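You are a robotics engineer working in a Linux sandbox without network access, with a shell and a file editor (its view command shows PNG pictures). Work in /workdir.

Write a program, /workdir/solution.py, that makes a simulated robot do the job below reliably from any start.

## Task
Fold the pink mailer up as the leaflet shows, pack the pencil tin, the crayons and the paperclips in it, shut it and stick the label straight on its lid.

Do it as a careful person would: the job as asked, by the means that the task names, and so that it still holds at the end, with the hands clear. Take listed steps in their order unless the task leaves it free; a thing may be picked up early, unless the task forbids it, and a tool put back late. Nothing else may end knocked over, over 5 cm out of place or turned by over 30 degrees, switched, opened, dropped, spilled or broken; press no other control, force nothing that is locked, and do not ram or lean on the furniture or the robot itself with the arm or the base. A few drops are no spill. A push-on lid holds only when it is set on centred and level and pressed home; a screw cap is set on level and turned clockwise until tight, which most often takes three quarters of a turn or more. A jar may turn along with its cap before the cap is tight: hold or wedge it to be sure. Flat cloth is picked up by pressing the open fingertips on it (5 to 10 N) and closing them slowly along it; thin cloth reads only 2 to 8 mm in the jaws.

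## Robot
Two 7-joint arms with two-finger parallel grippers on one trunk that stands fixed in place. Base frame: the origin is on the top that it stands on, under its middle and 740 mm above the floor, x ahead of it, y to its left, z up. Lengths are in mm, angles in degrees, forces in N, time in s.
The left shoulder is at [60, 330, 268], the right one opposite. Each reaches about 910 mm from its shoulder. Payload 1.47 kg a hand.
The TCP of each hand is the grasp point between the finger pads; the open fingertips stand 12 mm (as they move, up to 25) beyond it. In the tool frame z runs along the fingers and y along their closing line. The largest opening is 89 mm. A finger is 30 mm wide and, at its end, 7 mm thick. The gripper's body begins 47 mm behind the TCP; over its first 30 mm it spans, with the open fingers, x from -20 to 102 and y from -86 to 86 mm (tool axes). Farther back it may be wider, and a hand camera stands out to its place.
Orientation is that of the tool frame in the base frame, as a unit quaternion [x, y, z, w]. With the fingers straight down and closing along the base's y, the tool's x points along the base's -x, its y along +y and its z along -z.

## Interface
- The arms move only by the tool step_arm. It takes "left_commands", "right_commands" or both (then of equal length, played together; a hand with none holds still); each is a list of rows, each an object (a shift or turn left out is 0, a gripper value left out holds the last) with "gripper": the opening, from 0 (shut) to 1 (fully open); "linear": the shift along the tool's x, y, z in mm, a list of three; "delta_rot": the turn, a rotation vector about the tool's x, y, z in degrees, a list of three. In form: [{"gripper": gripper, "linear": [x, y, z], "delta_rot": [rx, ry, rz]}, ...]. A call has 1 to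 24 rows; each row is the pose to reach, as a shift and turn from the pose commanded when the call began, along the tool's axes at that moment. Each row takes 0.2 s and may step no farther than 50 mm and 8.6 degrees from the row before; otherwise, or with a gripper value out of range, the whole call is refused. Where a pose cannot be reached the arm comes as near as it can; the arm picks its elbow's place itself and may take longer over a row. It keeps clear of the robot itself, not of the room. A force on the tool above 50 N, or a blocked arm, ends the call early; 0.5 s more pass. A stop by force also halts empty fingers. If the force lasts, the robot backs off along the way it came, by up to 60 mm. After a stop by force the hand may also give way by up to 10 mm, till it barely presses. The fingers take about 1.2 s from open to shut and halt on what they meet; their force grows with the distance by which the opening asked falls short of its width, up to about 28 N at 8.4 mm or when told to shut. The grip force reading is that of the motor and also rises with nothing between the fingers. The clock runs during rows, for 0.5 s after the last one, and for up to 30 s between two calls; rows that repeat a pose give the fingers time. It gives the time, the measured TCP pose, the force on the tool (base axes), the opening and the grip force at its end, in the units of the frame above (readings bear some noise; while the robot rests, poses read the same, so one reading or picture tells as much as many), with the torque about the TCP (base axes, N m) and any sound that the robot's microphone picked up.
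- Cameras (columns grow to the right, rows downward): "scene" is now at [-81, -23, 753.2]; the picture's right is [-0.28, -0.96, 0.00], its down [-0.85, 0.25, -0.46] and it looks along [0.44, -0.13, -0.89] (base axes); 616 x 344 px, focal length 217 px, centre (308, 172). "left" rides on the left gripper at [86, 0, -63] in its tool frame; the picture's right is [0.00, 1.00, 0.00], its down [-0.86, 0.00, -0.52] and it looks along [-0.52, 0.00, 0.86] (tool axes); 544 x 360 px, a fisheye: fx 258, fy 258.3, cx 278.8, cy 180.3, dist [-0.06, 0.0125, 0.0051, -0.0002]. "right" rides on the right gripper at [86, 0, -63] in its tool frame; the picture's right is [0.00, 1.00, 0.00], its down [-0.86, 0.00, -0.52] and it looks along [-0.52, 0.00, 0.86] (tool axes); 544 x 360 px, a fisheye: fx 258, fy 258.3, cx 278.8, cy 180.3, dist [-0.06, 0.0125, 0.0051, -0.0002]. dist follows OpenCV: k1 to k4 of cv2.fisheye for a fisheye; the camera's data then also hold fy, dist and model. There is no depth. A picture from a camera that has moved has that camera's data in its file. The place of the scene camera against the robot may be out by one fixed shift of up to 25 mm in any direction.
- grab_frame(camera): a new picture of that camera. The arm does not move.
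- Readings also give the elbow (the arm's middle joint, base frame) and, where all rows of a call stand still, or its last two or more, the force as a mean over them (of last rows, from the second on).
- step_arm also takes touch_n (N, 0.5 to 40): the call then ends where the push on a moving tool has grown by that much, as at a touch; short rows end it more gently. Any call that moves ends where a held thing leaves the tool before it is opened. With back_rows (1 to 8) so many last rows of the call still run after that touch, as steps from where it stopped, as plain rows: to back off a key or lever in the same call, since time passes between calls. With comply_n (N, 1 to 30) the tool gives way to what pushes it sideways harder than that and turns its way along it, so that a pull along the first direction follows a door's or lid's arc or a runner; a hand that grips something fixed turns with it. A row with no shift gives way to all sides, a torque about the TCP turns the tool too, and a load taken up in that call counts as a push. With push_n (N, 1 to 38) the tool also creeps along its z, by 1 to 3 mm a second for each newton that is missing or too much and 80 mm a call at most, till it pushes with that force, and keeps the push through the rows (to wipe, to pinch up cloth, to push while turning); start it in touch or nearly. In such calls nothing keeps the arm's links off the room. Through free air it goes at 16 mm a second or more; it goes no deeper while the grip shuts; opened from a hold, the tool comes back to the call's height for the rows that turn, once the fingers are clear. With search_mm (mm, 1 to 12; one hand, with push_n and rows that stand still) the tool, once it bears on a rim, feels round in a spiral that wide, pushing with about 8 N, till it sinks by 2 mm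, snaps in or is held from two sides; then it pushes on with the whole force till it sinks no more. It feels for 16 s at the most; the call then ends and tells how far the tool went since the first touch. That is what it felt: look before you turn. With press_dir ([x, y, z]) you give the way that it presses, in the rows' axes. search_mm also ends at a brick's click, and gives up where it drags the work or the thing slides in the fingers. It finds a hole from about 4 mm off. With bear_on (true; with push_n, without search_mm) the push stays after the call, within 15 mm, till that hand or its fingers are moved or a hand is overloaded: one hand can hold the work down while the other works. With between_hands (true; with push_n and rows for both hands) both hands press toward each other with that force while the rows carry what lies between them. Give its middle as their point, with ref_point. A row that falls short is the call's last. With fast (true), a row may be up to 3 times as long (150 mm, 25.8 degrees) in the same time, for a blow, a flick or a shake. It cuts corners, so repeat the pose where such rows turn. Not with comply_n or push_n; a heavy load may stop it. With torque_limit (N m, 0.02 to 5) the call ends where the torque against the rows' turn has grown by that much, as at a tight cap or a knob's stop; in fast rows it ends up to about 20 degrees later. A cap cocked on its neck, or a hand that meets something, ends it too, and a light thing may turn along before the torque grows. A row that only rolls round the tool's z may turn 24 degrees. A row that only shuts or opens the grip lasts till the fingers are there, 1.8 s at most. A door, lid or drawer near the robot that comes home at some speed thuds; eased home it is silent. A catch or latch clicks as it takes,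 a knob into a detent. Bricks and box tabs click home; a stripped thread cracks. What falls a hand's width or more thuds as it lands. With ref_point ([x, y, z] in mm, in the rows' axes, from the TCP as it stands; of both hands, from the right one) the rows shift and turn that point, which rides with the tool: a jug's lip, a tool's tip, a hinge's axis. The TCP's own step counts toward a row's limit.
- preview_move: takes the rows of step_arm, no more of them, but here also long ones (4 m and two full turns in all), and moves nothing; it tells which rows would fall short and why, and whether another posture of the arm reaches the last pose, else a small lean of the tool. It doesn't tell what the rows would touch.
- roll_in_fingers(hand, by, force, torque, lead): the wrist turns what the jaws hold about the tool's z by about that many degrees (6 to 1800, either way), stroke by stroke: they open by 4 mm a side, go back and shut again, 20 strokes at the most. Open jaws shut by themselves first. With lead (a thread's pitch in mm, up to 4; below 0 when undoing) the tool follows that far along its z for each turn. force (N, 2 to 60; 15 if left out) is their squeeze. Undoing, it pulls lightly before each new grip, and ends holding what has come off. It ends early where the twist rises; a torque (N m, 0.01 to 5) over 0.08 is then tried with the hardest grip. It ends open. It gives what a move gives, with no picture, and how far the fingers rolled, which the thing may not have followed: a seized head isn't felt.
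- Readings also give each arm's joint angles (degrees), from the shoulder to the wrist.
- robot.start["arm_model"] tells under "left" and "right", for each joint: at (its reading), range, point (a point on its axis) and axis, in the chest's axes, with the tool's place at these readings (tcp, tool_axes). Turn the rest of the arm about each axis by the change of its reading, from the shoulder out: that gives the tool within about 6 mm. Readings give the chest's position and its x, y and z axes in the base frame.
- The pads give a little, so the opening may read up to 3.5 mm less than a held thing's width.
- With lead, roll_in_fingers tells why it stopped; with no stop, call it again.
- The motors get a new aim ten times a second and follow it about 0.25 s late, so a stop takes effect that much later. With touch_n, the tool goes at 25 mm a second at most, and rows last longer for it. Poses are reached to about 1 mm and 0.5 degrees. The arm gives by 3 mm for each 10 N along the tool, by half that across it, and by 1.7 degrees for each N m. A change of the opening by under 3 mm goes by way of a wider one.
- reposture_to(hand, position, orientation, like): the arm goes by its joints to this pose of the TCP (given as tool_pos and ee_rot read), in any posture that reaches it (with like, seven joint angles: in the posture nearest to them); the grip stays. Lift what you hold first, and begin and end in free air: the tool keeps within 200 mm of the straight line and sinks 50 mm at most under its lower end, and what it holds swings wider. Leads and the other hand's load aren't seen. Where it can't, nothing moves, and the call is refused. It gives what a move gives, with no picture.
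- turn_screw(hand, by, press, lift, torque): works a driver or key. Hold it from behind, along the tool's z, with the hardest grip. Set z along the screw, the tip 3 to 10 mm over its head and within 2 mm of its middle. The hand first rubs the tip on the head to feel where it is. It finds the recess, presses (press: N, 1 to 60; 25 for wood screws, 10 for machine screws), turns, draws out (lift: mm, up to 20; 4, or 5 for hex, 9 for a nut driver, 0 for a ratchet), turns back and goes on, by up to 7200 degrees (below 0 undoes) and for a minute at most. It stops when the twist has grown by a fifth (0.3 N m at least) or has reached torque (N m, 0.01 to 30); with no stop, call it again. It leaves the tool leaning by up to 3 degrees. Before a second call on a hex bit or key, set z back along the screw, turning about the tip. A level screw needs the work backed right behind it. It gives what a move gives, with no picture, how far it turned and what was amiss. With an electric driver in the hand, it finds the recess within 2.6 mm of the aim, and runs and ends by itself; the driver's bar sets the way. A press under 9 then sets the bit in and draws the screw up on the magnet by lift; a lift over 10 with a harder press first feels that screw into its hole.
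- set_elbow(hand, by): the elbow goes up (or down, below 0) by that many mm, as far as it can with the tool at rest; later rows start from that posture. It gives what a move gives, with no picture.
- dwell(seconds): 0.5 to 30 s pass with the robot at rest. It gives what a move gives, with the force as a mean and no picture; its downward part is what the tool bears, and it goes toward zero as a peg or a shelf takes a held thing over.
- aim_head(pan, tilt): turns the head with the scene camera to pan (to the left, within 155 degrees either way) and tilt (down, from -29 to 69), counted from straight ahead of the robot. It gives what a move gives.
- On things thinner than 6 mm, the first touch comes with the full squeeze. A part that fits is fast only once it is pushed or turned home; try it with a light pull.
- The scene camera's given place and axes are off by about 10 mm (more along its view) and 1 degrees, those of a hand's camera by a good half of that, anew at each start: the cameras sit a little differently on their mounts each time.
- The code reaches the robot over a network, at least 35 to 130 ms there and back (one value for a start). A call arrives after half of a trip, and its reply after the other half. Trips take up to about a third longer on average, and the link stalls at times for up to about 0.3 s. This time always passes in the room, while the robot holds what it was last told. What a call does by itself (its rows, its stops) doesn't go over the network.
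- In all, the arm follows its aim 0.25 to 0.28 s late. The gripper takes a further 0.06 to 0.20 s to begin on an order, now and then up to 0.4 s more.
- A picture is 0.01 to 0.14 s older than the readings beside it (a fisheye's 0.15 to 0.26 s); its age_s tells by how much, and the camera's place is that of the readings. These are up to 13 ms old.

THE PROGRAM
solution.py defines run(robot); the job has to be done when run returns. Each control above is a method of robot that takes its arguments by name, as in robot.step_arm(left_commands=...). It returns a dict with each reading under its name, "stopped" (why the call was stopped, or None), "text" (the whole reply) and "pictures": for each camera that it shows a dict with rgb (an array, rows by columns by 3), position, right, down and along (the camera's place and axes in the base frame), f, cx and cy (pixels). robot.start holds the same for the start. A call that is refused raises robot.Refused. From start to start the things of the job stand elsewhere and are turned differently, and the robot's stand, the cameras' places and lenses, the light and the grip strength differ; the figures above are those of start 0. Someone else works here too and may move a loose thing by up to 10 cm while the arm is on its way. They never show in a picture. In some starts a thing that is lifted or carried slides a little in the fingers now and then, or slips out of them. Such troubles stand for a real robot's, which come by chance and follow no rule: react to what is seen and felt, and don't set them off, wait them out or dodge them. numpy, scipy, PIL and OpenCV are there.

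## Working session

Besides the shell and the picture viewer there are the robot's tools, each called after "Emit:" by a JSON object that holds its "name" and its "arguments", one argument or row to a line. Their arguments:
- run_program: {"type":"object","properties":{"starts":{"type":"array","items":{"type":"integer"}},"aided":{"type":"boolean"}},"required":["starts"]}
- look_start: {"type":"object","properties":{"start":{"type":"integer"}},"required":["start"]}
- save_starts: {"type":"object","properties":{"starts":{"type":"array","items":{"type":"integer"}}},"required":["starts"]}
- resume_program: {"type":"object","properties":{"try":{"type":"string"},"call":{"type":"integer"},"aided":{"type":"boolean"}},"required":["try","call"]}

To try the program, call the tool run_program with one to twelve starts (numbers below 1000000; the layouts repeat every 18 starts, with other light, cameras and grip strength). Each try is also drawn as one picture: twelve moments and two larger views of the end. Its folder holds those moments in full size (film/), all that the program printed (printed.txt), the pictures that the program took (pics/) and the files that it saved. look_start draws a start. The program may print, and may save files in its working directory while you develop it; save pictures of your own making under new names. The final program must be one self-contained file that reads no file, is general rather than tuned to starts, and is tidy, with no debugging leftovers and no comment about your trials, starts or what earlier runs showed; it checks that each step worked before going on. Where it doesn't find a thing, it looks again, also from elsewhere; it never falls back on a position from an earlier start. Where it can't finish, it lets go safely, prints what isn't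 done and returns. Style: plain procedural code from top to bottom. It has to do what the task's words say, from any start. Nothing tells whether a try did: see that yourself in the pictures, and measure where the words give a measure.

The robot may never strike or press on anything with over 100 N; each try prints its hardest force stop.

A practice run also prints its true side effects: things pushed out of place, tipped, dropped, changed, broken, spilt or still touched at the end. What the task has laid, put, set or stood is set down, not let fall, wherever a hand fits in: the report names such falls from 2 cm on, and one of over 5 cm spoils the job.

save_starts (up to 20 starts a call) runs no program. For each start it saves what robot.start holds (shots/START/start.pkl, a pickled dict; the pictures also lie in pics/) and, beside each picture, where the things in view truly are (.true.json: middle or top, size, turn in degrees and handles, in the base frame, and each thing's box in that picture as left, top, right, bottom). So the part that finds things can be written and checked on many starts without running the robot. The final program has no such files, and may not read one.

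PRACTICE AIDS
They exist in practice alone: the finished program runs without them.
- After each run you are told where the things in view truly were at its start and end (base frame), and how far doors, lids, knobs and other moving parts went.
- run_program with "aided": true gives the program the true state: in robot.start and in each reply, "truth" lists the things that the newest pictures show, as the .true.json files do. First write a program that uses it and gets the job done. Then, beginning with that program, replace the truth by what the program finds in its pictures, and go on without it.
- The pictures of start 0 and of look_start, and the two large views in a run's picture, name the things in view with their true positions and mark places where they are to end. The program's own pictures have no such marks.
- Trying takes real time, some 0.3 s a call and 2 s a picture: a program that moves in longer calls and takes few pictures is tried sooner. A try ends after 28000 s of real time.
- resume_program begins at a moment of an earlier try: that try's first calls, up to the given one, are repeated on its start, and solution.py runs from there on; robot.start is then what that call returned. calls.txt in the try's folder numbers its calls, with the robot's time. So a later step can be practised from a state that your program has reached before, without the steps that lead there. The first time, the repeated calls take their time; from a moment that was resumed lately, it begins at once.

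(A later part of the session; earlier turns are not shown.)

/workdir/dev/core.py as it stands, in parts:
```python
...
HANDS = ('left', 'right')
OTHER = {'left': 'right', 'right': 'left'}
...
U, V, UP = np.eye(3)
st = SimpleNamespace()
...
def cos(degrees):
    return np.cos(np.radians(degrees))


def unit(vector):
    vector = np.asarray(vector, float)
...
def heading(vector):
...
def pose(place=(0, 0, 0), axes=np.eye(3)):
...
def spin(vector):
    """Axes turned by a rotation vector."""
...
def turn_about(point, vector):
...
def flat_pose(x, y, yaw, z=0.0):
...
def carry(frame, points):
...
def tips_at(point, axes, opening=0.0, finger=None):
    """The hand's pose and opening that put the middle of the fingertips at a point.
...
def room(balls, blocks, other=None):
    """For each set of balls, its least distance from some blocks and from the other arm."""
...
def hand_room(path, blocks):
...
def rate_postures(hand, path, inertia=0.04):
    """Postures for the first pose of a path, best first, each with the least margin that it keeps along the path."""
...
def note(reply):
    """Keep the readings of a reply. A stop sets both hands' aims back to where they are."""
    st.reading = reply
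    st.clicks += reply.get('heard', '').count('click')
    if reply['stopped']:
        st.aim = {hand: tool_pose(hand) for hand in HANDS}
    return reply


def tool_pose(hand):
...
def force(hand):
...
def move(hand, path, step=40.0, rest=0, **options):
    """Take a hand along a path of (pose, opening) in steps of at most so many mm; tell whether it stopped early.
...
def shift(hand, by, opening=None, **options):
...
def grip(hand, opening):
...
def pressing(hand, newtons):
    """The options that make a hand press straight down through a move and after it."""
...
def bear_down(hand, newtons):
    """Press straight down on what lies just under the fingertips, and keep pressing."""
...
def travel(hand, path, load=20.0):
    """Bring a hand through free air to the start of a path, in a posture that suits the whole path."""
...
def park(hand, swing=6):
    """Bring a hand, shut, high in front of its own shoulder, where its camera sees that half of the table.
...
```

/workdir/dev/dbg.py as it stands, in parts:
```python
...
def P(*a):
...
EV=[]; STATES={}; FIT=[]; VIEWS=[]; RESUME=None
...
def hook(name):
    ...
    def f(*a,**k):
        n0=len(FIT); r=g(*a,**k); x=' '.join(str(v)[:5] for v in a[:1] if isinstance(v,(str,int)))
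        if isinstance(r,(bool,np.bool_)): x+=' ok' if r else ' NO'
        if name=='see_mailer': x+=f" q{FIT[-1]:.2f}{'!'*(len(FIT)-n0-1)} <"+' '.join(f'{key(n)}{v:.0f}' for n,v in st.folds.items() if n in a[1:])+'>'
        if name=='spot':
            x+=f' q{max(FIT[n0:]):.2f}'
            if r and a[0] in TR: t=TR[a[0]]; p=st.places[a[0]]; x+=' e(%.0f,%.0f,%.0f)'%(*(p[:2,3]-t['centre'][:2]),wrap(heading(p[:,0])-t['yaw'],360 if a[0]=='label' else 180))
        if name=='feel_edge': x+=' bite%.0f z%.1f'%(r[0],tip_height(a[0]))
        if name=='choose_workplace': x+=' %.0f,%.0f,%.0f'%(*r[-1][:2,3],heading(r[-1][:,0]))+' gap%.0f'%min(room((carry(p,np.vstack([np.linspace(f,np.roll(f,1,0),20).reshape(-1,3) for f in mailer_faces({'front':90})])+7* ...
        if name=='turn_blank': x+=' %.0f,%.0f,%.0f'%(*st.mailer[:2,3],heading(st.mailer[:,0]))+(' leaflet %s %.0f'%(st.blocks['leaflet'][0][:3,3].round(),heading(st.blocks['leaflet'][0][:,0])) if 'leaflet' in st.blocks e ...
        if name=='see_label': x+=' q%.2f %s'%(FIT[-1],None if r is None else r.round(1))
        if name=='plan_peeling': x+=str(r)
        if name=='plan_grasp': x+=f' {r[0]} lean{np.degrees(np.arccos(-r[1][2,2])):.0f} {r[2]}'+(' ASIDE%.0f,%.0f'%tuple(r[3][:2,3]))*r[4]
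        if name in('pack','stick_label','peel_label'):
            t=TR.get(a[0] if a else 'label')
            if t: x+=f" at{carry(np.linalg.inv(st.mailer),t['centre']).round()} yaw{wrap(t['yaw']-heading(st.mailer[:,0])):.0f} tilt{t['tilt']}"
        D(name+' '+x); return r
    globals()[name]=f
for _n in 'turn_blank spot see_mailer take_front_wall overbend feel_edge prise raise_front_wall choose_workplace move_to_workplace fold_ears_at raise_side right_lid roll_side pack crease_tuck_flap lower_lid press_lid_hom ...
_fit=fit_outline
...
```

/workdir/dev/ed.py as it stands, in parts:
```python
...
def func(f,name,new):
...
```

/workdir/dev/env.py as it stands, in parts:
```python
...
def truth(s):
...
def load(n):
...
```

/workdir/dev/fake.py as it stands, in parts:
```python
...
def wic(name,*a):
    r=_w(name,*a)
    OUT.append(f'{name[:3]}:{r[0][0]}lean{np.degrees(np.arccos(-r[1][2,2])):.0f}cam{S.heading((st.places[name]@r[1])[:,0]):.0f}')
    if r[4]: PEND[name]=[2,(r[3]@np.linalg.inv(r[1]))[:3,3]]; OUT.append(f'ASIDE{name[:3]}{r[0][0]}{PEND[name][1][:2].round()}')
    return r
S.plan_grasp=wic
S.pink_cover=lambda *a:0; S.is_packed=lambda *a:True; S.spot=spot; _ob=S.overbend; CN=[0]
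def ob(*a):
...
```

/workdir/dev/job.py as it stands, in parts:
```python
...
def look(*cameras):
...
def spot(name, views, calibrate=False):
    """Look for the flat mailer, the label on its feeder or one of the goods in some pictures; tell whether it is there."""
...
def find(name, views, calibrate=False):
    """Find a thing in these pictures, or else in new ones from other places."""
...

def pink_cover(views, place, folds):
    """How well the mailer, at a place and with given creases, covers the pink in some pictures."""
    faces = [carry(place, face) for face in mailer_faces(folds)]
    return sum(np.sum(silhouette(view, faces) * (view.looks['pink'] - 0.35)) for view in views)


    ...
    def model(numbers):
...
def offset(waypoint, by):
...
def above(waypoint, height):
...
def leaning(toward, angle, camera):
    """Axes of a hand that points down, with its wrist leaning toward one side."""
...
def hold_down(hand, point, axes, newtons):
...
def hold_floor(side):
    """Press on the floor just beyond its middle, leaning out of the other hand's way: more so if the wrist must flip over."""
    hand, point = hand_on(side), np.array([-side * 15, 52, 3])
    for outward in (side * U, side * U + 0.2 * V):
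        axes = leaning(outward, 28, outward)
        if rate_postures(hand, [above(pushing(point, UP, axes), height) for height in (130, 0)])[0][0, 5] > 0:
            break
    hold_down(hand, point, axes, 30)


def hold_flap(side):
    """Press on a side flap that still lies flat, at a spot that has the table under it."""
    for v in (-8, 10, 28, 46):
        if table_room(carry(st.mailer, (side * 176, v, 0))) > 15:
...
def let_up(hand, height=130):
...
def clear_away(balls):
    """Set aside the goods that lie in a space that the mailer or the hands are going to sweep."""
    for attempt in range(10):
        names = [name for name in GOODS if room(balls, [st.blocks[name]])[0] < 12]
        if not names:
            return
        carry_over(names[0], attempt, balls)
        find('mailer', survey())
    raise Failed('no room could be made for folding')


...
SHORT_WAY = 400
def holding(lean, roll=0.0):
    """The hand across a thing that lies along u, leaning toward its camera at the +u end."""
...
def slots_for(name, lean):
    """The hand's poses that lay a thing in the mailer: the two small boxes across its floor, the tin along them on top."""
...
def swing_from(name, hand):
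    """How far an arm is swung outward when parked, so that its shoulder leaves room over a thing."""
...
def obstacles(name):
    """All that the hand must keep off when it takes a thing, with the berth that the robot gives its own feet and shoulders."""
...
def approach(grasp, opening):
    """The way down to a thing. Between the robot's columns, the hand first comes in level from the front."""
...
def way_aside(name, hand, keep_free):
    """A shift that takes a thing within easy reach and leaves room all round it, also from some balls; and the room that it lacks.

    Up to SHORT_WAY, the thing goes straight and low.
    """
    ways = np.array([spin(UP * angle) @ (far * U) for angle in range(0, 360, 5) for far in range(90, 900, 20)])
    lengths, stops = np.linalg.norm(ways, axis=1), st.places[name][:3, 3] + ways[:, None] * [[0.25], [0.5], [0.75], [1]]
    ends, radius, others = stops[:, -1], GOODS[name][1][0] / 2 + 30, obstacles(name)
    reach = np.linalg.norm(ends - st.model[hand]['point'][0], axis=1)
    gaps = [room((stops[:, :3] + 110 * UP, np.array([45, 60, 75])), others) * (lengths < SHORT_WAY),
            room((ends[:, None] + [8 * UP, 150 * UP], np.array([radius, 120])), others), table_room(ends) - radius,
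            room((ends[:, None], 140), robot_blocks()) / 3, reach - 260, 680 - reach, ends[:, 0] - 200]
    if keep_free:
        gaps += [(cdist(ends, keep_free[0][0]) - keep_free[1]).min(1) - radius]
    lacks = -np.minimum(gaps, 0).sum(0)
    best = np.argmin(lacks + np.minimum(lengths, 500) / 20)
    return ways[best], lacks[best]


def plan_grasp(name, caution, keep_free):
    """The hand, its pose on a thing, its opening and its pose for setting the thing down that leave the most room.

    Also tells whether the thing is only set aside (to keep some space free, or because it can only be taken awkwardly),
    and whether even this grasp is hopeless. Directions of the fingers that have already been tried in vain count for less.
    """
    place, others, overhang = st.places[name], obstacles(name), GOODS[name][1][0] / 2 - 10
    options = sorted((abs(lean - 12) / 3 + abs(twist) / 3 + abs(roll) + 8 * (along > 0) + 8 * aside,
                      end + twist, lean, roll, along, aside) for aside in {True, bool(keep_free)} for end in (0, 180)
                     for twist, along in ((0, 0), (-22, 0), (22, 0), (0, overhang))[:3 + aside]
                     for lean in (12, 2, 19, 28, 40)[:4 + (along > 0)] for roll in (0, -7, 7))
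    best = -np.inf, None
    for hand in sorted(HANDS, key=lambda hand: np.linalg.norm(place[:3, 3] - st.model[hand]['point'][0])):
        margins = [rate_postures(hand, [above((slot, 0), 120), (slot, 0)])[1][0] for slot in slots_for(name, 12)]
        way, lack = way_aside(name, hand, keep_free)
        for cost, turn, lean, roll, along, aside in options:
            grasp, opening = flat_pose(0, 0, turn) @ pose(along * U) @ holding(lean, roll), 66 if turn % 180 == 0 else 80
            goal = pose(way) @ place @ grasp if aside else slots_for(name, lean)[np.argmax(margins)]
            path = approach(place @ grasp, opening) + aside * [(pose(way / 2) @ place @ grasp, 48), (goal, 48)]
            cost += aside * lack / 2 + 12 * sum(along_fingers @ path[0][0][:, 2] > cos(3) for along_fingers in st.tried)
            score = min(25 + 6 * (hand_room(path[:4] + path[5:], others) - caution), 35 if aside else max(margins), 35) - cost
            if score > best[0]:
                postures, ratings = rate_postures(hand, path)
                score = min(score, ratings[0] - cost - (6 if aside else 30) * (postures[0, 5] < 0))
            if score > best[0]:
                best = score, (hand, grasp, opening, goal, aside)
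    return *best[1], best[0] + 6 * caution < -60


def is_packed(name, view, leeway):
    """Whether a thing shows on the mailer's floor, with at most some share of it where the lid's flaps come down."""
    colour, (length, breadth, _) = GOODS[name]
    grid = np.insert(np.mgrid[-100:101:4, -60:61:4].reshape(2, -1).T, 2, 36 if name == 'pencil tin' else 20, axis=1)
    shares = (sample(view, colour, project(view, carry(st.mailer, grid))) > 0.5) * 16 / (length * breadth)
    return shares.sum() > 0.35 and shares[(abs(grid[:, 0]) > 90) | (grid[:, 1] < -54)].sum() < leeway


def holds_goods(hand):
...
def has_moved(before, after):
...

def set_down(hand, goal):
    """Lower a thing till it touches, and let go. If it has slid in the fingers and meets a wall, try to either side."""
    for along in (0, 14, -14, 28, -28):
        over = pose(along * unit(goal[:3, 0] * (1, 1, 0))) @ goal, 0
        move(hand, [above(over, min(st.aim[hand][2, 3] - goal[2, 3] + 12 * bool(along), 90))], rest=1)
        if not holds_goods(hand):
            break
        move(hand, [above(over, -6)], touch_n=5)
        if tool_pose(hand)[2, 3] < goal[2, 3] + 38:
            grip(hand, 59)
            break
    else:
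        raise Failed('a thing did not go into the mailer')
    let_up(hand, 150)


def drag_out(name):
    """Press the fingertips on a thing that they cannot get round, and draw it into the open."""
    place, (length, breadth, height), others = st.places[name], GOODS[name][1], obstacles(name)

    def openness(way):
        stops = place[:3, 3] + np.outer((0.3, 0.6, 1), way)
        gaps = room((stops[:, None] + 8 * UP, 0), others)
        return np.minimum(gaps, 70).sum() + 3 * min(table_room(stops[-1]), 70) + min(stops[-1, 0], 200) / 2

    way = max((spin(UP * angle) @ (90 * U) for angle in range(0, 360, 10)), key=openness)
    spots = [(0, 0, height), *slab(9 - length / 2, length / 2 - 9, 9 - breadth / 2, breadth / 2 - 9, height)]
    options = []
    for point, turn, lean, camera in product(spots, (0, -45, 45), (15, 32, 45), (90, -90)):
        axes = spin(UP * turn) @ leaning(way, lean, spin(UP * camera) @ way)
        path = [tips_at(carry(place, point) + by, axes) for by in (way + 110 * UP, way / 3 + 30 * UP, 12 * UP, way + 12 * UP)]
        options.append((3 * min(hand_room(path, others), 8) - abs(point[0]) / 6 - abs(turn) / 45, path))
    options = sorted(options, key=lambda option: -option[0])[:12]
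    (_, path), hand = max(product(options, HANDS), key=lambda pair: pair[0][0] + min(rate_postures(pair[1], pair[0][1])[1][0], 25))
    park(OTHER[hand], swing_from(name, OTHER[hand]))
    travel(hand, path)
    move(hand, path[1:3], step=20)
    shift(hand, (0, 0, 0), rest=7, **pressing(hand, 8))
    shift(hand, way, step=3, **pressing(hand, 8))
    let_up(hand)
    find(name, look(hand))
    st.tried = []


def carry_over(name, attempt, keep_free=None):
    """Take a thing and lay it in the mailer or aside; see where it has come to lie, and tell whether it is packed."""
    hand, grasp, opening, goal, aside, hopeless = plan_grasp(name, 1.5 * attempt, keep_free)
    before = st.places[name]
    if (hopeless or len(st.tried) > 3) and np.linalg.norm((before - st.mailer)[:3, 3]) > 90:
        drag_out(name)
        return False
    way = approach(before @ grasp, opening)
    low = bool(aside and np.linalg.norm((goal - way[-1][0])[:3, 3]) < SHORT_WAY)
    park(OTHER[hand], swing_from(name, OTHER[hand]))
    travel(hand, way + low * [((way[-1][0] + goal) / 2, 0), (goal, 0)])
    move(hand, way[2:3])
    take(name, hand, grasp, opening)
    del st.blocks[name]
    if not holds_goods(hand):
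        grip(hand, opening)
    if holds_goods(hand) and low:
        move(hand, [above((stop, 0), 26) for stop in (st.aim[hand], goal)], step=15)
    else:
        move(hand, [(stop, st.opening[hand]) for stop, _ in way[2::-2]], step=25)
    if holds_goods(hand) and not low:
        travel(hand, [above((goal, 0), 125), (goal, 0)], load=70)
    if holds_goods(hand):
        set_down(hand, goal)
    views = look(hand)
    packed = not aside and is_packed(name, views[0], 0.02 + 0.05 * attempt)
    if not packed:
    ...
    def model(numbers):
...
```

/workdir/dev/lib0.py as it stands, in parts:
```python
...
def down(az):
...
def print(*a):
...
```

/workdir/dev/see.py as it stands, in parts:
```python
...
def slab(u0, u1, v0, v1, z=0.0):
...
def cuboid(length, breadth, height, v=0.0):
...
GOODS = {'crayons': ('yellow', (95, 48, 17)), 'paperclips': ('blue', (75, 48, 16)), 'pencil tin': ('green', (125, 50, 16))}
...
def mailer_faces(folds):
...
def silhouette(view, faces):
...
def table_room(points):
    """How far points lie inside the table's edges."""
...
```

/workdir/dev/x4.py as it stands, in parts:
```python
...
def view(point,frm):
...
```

```bash
cd /workdir && cat > /tmp/e.py <<'E'
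import sys; sys.path.insert(0,'dev'); from ed import *
func('job','pink_cover','''def colour_cover(views, colour, place, faces):
    """How well some faces, at a place, cover a colour in some pictures."""
    return sum(np.sum(silhouette(view, [carry(place, face) for face in faces]) * (view.looks[colour] - 0.35)) for view in views)


def pink_cover(views, place, folds):
    return colour_cover(views, 'pink', place, mailer_faces(folds))
''')
rep('job','''    return ways[best], lacks[best]''','''    return ways[best] - st.places[name][2, 3] * UP, lacks[best]''')
func('job','plan_grasp','''def plan_grasp(name, caution, keep_free):
    """The hand, its pose on a thing, its opening and its pose for setting the thing down that leave the most room.

    The plan also holds a spare place, and tells whether the thing is only set aside there (to keep some space free,
    or because it can only be taken awkwardly) and whether even this grasp is hopeless.
    Directions of the fingers that have already been tried in vain count for less.
    """
    place, others, overhang = st.places[name], obstacles(name), GOODS[name][1][0] / 2 - 10
    options = sorted((abs(lean - 12) / 3 + abs(twist) / 3 + abs(roll) + 8 * (along > 0) + 8 * aside,
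                      end + twist, lean, roll, along, aside) for aside in {True, bool(keep_free)} for end in (0, 180)
                     for twist, along in ((0, 0), (-22, 0), (22, 0), (0, overhang))[:3 + aside]
                     for lean in (12, 2, 19, 28, 40)[:4 + (along > 0)] for roll in (0, -7, 7))
    best = SimpleNamespace(score=-np.inf)
    for hand in sorted(HANDS, key=lambda hand: np.linalg.norm(place[:3, 3] - st.model[hand]['point'][0])):
        margins = [rate_postures(hand, [above((slot, 0), 120), (slot, 0)])[1][0] for slot in slots_for(name, 12)]
        way, lack = way_aside(name, hand, keep_free)
        for cost, turn, lean, roll, along, aside in options:
            grasp, opening = flat_pose(0, 0, turn) @ pose(along * U) @ holding(lean, roll), 66 if turn % 180 == 0 else 80
            spare = pose(way) @ place @ grasp
            path = approach(place @ grasp, opening) + aside * [(pose(way / 2) @ place @ grasp, 48), (spare, 48)]
            cost += aside * lack / 2 + 12 * sum(along_fingers @ path[0][0][:, 2] > cos(3) for along_fingers in st.tried)
            score = min(25 + 6 * (hand_room(path[:4] + path[5:], others) - caution), 35 if aside else max(margins), 35) - cost
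            if score > best.score:
                postures, ratings = rate_postures(hand, path)
                score = min(score, ratings[0] - cost - (6 if aside else 30) * (postures[0, 5] < 0))
            if score > best.score:
                best = SimpleNamespace(
                    score=score, hand=hand, grasp=grasp, opening=opening, lean=lean, spare=spare, aside=aside,
                    goal=spare if aside else slots_for(name, lean)[np.argmax(margins)], hopeless=score + 6 * caution < -60)
    return best


def in_mailer(name):
    return np.linalg.norm((st.places[name] - st.mailer)[:3, 3]) < 90
''')
rep('job','abs(grid[:, 0]) > 90','abs(grid[:, 0]) > 82')
func('job','take','''def slide_in_fingers(name, plan):
    """How far a thing has shifted from where it was gripped."""
    colour, size = GOODS[name]
    views, seat = look(plan.hand), tool_pose(plan.hand) @ np.linalg.inv(holding(plan.lean))
    return abs(max(range(-60, 61, 2), key=lambda by: colour_cover(views, colour, seat @ pose(by * U), cuboid(*size))))


def take(name, plan):
    """From above a thing, make sure that it is still there, go down and shut the fingers on it.

    Glare may hide it from here. Then it is enough that it has just been found again, unmoved, from elsewhere.
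    """
    hand, place = plan.hand, st.places[name]
    if spot(name, look(hand, 'scene')) and not has_moved(place, st.places[name]):
        place = st.places[name] @ flat_pose(0, 0, 180 * (place[:, 0] @ st.places[name][:, 0] < 0))
    elif not st.tried:
        return
    if not move(hand, [(place @ plan.grasp @ pose(-40 * UP), plan.opening)], step=25, rest=1):
        if move(hand, [(place @ plan.grasp, plan.opening)], touch_n=8):
            shift(hand, 5 * UP)
        grip(hand, 0)


def carry_to(hand, goal):
    if holds_goods(hand):
        travel(hand, [above((goal, 0), 125), (goal, 0)], load=70)


def fetch(name, plan):
    """Take a thing and bring it over its goal; tell whether it is in the fingers there."""
    hand, way = plan.hand, approach(st.places[name] @ plan.grasp, plan.opening)
    low = bool(plan.aside and np.linalg.norm((plan.goal - way[-1][0])[:3, 3]) < SHORT_WAY and not in_mailer(name))
    park(OTHER[hand], swing_from(name, OTHER[hand]))
    travel(hand, way + low * [((way[-1][0] + plan.goal) / 2, 0), (plan.goal, 0)])
    move(hand, way[2:3])
    take(name, plan)
    del st.blocks[name]
    st.tried.append(way[0][0][:, 2])
    if not holds_goods(hand):
        grip(hand, plan.opening)
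    if holds_goods(hand) and low:
        move(hand, [above((stop, 0), 26) for stop in (st.aim[hand], plan.goal)], step=15)
    else:
        move(hand, [(stop, st.opening[hand]) for stop, _ in way[2::-2]], step=25)
        carry_to(hand, plan.goal)
    return holds_goods(hand)
''')
func('job','set_down','''def set_down(hand, goal, leeway):
    """Lower a thing till it touches, and let go unless that is too far above its goal; tell whether it has been set down."""
    move(hand, [above((goal, 0), min(st.aim[hand][2, 3] - goal[2, 3], 90))], rest=1)
    if holds_goods(hand):
        move(hand, [above((goal, 0), -6)], touch_n=5)
    rests = holds_goods(hand) and tool_pose(hand)[2, 3] < goal[2, 3] + leeway
    if rests:
        grip(hand, 59)
    let_up(hand, 150)
    return rests


def lay(name, plan, slack):
    """Follow a plan; tell whether the thing went into the mailer. If it has slid or meets a wall, it goes to the spare place."""
    if not fetch(name, plan):
        return False
    if not plan.aside:
        if slide_in_fingers(name, plan) <= slack and set_down(plan.hand, plan.goal, 38):
            return True
        carry_to(plan.hand, plan.spare)
    if holds_goods(plan.hand):
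        set_down(plan.hand, plan.spare, np.inf)
    return False


def open_way(name, ways):
    """Of some shifts, the one that takes a thing farthest into the open."""
    def openness(way):
        stops = st.places[name][:3, 3] + np.outer((0.3, 0.6, 1), way)
        gaps = room((stops[:, None] + 8 * UP, 0), obstacles(name))
        return np.minimum(gaps, 70).sum() + 3 * min(table_room(stops[-1]), 70) + min(stops[-1, 0], 200) / 2

    return max(ways, key=openness)


def reach_for(name, options):
    """Of some paths by a thing, each with its cost, take the roomiest as far as its third pose; give the hand that did."""
    others = obstacles(name)
    options = sorted(((cost - 3 * min(hand_room(path, others), 8), path) for cost, path in options), key=lambda option: option[0])
    (_, path), hand = min(product(options[:12], HANDS),
                          key=lambda pair: pair[0][0] - min(rate_postures(pair[1], pair[0][1])[1][0], 25))
    park(OTHER[hand], swing_from(name, OTHER[hand]))
    travel(hand, path)
    move(hand, path[1:3], step=12)
    return hand


def tip_flat(name):
    """Tip a thing that stands on its side or end back onto its face; give the hand that did."""
    face, top = st.places[name][:3, 2], st.blocks[name][0][:3, 3] * (1, 1, 2) - 14 * UP
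    way = open_way(name, (70 * face, -70 * face))
    hand = reach_for(name, [
        (lean / 10, [tips_at(top + by, leaning(-way, lean, spin(UP * camera) @ way)) for by in (100 * UP - way / 2, -way / 2, way / 2)])
        for lean, camera in product((0, 25), (90, -90))])
    let_up(hand)
    return hand
''')
func('job','drag_out','''def drag_out(name):
    """Press the fingertips on a thing that they cannot get round, and draw it into the open; give the hand that did."""
    length, breadth, height = GOODS[name][1]
    way = open_way(name, [spin(UP * angle) @ (90 * U) for angle in range(0, 360, 10)])
    spots = carry(st.places[name], [(0, 0, height), *slab(9 - length / 2, length / 2 - 9, 9 - breadth / 2, breadth / 2 - 9, height)])
    options = []
    for point, turn, lean, camera in product(spots, (0, -45, 45), (15, 32, 45), (90, -90)):
        axes = spin(UP * turn) @ leaning(way, lean, spin(UP * camera) @ way)
        options.append((np.linalg.norm(point - spots[0]) / 6 + abs(turn) / 45,
                        [tips_at(point + by, axes) for by in (way + 110 * UP, way / 3 + 30 * UP, 12 * UP, way + 12 * UP)]))
    hand = reach_for(name, options)
    shift(hand, (0, 0, 0), rest=7, **pressing(hand, 8))
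    shift(hand, way, step=3, **pressing(hand, 8))
    let_up(hand)
    return hand
''')
func('job','carry_over','''def carry_over(name, attempt, keep_free=None):
    """Bring a thing one move nearer to the mailer, or aside; see where it has come to lie, and tell whether it is packed."""
    before, laid = st.places[name], False
    if before[2, 2] < 0.5:
        hand = tip_flat(name)
    else:
        plan = plan_grasp(name, 1.5 * attempt, keep_free)
        if (plan.hopeless or len(st.tried) > 3) and not in_mailer(name):
            hand = drag_out(name)
        else:
            hand, laid = plan.hand, lay(name, plan, 8 + 4 * max(attempt - 4, 0))
    views = look(hand)
    packed = laid and is_packed(name, views[0], 0.02 + 0.04 * max(attempt - 4, 0))
    if not packed:
        find(name, views)
    if packed or has_moved(before, st.places[name]):
        st.tried = []
    return packed
''')
rep('job','''    """Press on the floor just beyond its middle, leaning out of the other hand's way: more so if the wrist must flip over."""''','''    """Press on the floor just beyond its middle, and brace it against a push on the blank's front edge.

    The hand leans out of the other one's way: more so if its wrist must flip over.
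    """''')
rep('job','''    hold_down(hand, point, axes, 30)
''','''    hold_down(hand, point, axes, 30)
    for _ in range(6):
        if force(hand) @ st.mailer[:3, 1] < 4:
            shift(hand, -0.5 * st.mailer[:3, 1], rest=4, **pressing(hand, 30))
    st.bearing[hand] = 30
''')
rep('core','''        if reply['stopped']:
            if force(OTHER[hand])[2] < st.bearing.get(OTHER[hand], -np.inf) / 2:
                bear_down(OTHER[hand], st.bearing[OTHER[hand]])
''','''        if reply['stopped']:
            for other, newtons in st.bearing.items():
                if f'({other} hand)' in reply['stopped'] or force(other)[2] < newtons / 2:
                    bear_down(other, newtons)
''')
rep('dbg','''x+=f' {r[0]} lean{np.degrees(np.arccos(-r[1][2,2])):.0f} {r[2]}'+(' ASIDE%.0f,%.0f'%tuple(r[3][:2,3]))*r[4]''','''x+=f' {r.hand} lean{r.lean} {r.opening} s{r.score:.0f}'+(' ASIDE%.0f,%.0f'%tuple(r.goal[:2,3]))*r.aside
        if name=='slide_in_fingers': x+=f' {r}\'''')
rep('dbg',"for _n in 'turn_blank ","for _n in 'slide_in_fingers tip_flat drag_out hold_floor turn_blank ")
rep('dbg',"360 if a[0]=='label' else 180))","360 if a[0]=='label' else 180))+f' z{p[2,3]:.0f}'*bool(p[2,3]>1)")
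rep('fake','''    OUT.append(f'{name[:3]}:{r[0][0]}lean{np.degrees(np.arccos(-r[1][2,2])):.0f}cam{S.heading((st.places[name]@r[1])[:,0]):.0f}')
    if r[4]: PEND[name]=[2,(r[3]@np.linalg.inv(r[1]))[:3,3]]; OUT.append(f'ASIDE{name[:3]}{r[0][0]}{PEND[name][1][:2].round()}')''','''    OUT.append(f'{name[:3]}:{r.hand[0]}{r.lean}')
    if r.aside: PEND[name]=[2,(r.goal@np.linalg.inv(r.grasp))[:3,3]]; OUT.append(f'ASIDE{PEND[name][1][:2].round()}')''')
rep('fake','S.pink_cover=lambda *a:0;','S.slide_in_fingers=S.pink_cover=lambda *a:0;')
E
python /tmp/e.py; ./b core see job dbg; ./f 4 7; cat > dev/t8.py <<'E'
import sys,json,glob,os; sys.path.insert(0,'/workdir/dev'); from lk import *
n=0
for d in sys.argv[1:]:
    try: EV,ST=pickle.load(open(d+'/ev.pkl','rb'))
    except Exception: continue
    for e in EV:
        t=e['tag'].split()
        if t[0]=='pack':
            name=[k for k in GOODS if k[:5]==t[1]][0]; vs=lk(d[5:],e['n']); n+=1
            if not S.is_packed(name,vs[0],0.008): print(d,e['tag'],S.is_packed(name,vs[0],0.02))
print(n)
E
python dev/t8.py runs/06[35]_* runs/069_* runs/07[0-26]_*
```

```text
04:09:06
4 choose_workplace 1 380,160,90 gap5 cra:r12 ASIDE[ 331. -202.] reach_flap<raise_front_wall:1247L=18 fold_ears_at:1343R=17 fold_ears_at:1343L=14 cra:r12 pap:r28 pen:r2  | | end 736
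7 choose_workplace 1 396,115,90 gap11 fold_ears_at:1343R=8 fold_ears_at:1343L=22f cra:r12 pap:r28 pen:l12 ASIDE[ 210. -168.] pen:l12  | | end 763
runs/076_start112 pack penci at[ 36. -12.  28.] yaw-179 tilt0 False
100
```

```bash
cd /workdir && sed -i 's/for other, newtons in st.bearing.items():/for other, newtons in list(st.bearing.items()):/' dev/core.py && cat > dev/x8.py <<'E'

DONE=set(); KIND=[0]
_lot=look_over_table
def look_over_table():
    _lot(); KIND[0]=KINDS[min(KINDS,key=lambda k:np.linalg.norm(st.places['label'][:2,3]-k))]; P('KIND',KIND)
_take=take
def take(name,plan):
    if KIND[0]=='slide' and not plan.aside and name not in DONE:
        DONE.add(name); by={'crayons':-22,'paperclips':14,'pencil tin':40}[name]; P('FAULT slide',by)
        plan=SimpleNamespace(**dict(vars(plan),grasp=pose(by*unit(plan.grasp[:3,0]*(1,0,0)))@plan.grasp))
    _take(name,plan)
_sd=set_down
def set_down(hand,goal,leeway):
    name=[n for n in GOODS if n not in st.blocks][-1]
    if KIND[0]=='inside' and leeway<50 and name not in DONE:
        DONE.add(name); move(hand,[offset((goal,0),{'crayons':(15,-4,95),'paperclips':(-20,0,110),'pencil tin':(25,5,70)}[name])]); grip(hand,60); grip(hand,0); P('FAULT drop inside')
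    return _sd(hand,goal,leeway)
_pk=pack
def pack(name):
    if KIND[0]=='stand' :
        plan=plan_grasp(name,0,(st.places[name][None,None,:3,3],np.array([0.]))); h=plan.hand; L,B,H=GOODS[name][1]
        if fetch(name,plan):
            thing=plan.spare@np.linalg.inv(holding(plan.lean)); c=thing[:3,3]; shift(h,150*UP)
            if name=='paperclips': opts=[pose(75*UP)@turn_about(c,thing[:3,0]*a)@plan.spare for a in(62,-62)]
            else: opts=[pose((L/2+6)*UP)@turn_about(c,thing[:3,1]*-84)@plan.spare]
            g=max(opts,key=lambda g:rate_postures(h,[above((g,0),100),(g,0)])[1][0])
            try:
                travel(h,[above((g,0),120),(g,0)],load=70); move(h,[above((g,0),40)]); move(h,[(g,0)],touch_n=4); grip(h,70); move(h,[(pose(30*UP)@st.aim[h]@pose(-70*UP),70)]); let_up(h,150)
            except Failed as e: P('no stand',e); set_down(h,plan.spare,np.inf)
        find(name,look(h)); st.tried=[]; P('FAULT stand',TR[name]['centre'],TR[name]['tilt'])
    _pk(name)
def stick_label(): pass
E
python - <<'E'
import sys; sys.path.insert(0,'/workdir/dev'); from env import truth
K={}
for n,k in ((12,'slide'),(13,'inside'),(14,'stand'),(16,'inside'),(17,'stand'),(4,'slide')):
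    K[tuple(int(x) for x in truth(n)['label']['centre'][:2])]=k
open('/workdir/dev/x8.py','a').write(f'KINDS={K}\n'); print(K)
E
./b core see job dbg x8
```

```text
{(126, 480): 'slide', (48, 537): 'inside', (94, 139): 'stand', (23, 141): 'inside', (163, 598): 'stand', (146, 538): 'slide'}
04:10:14
```

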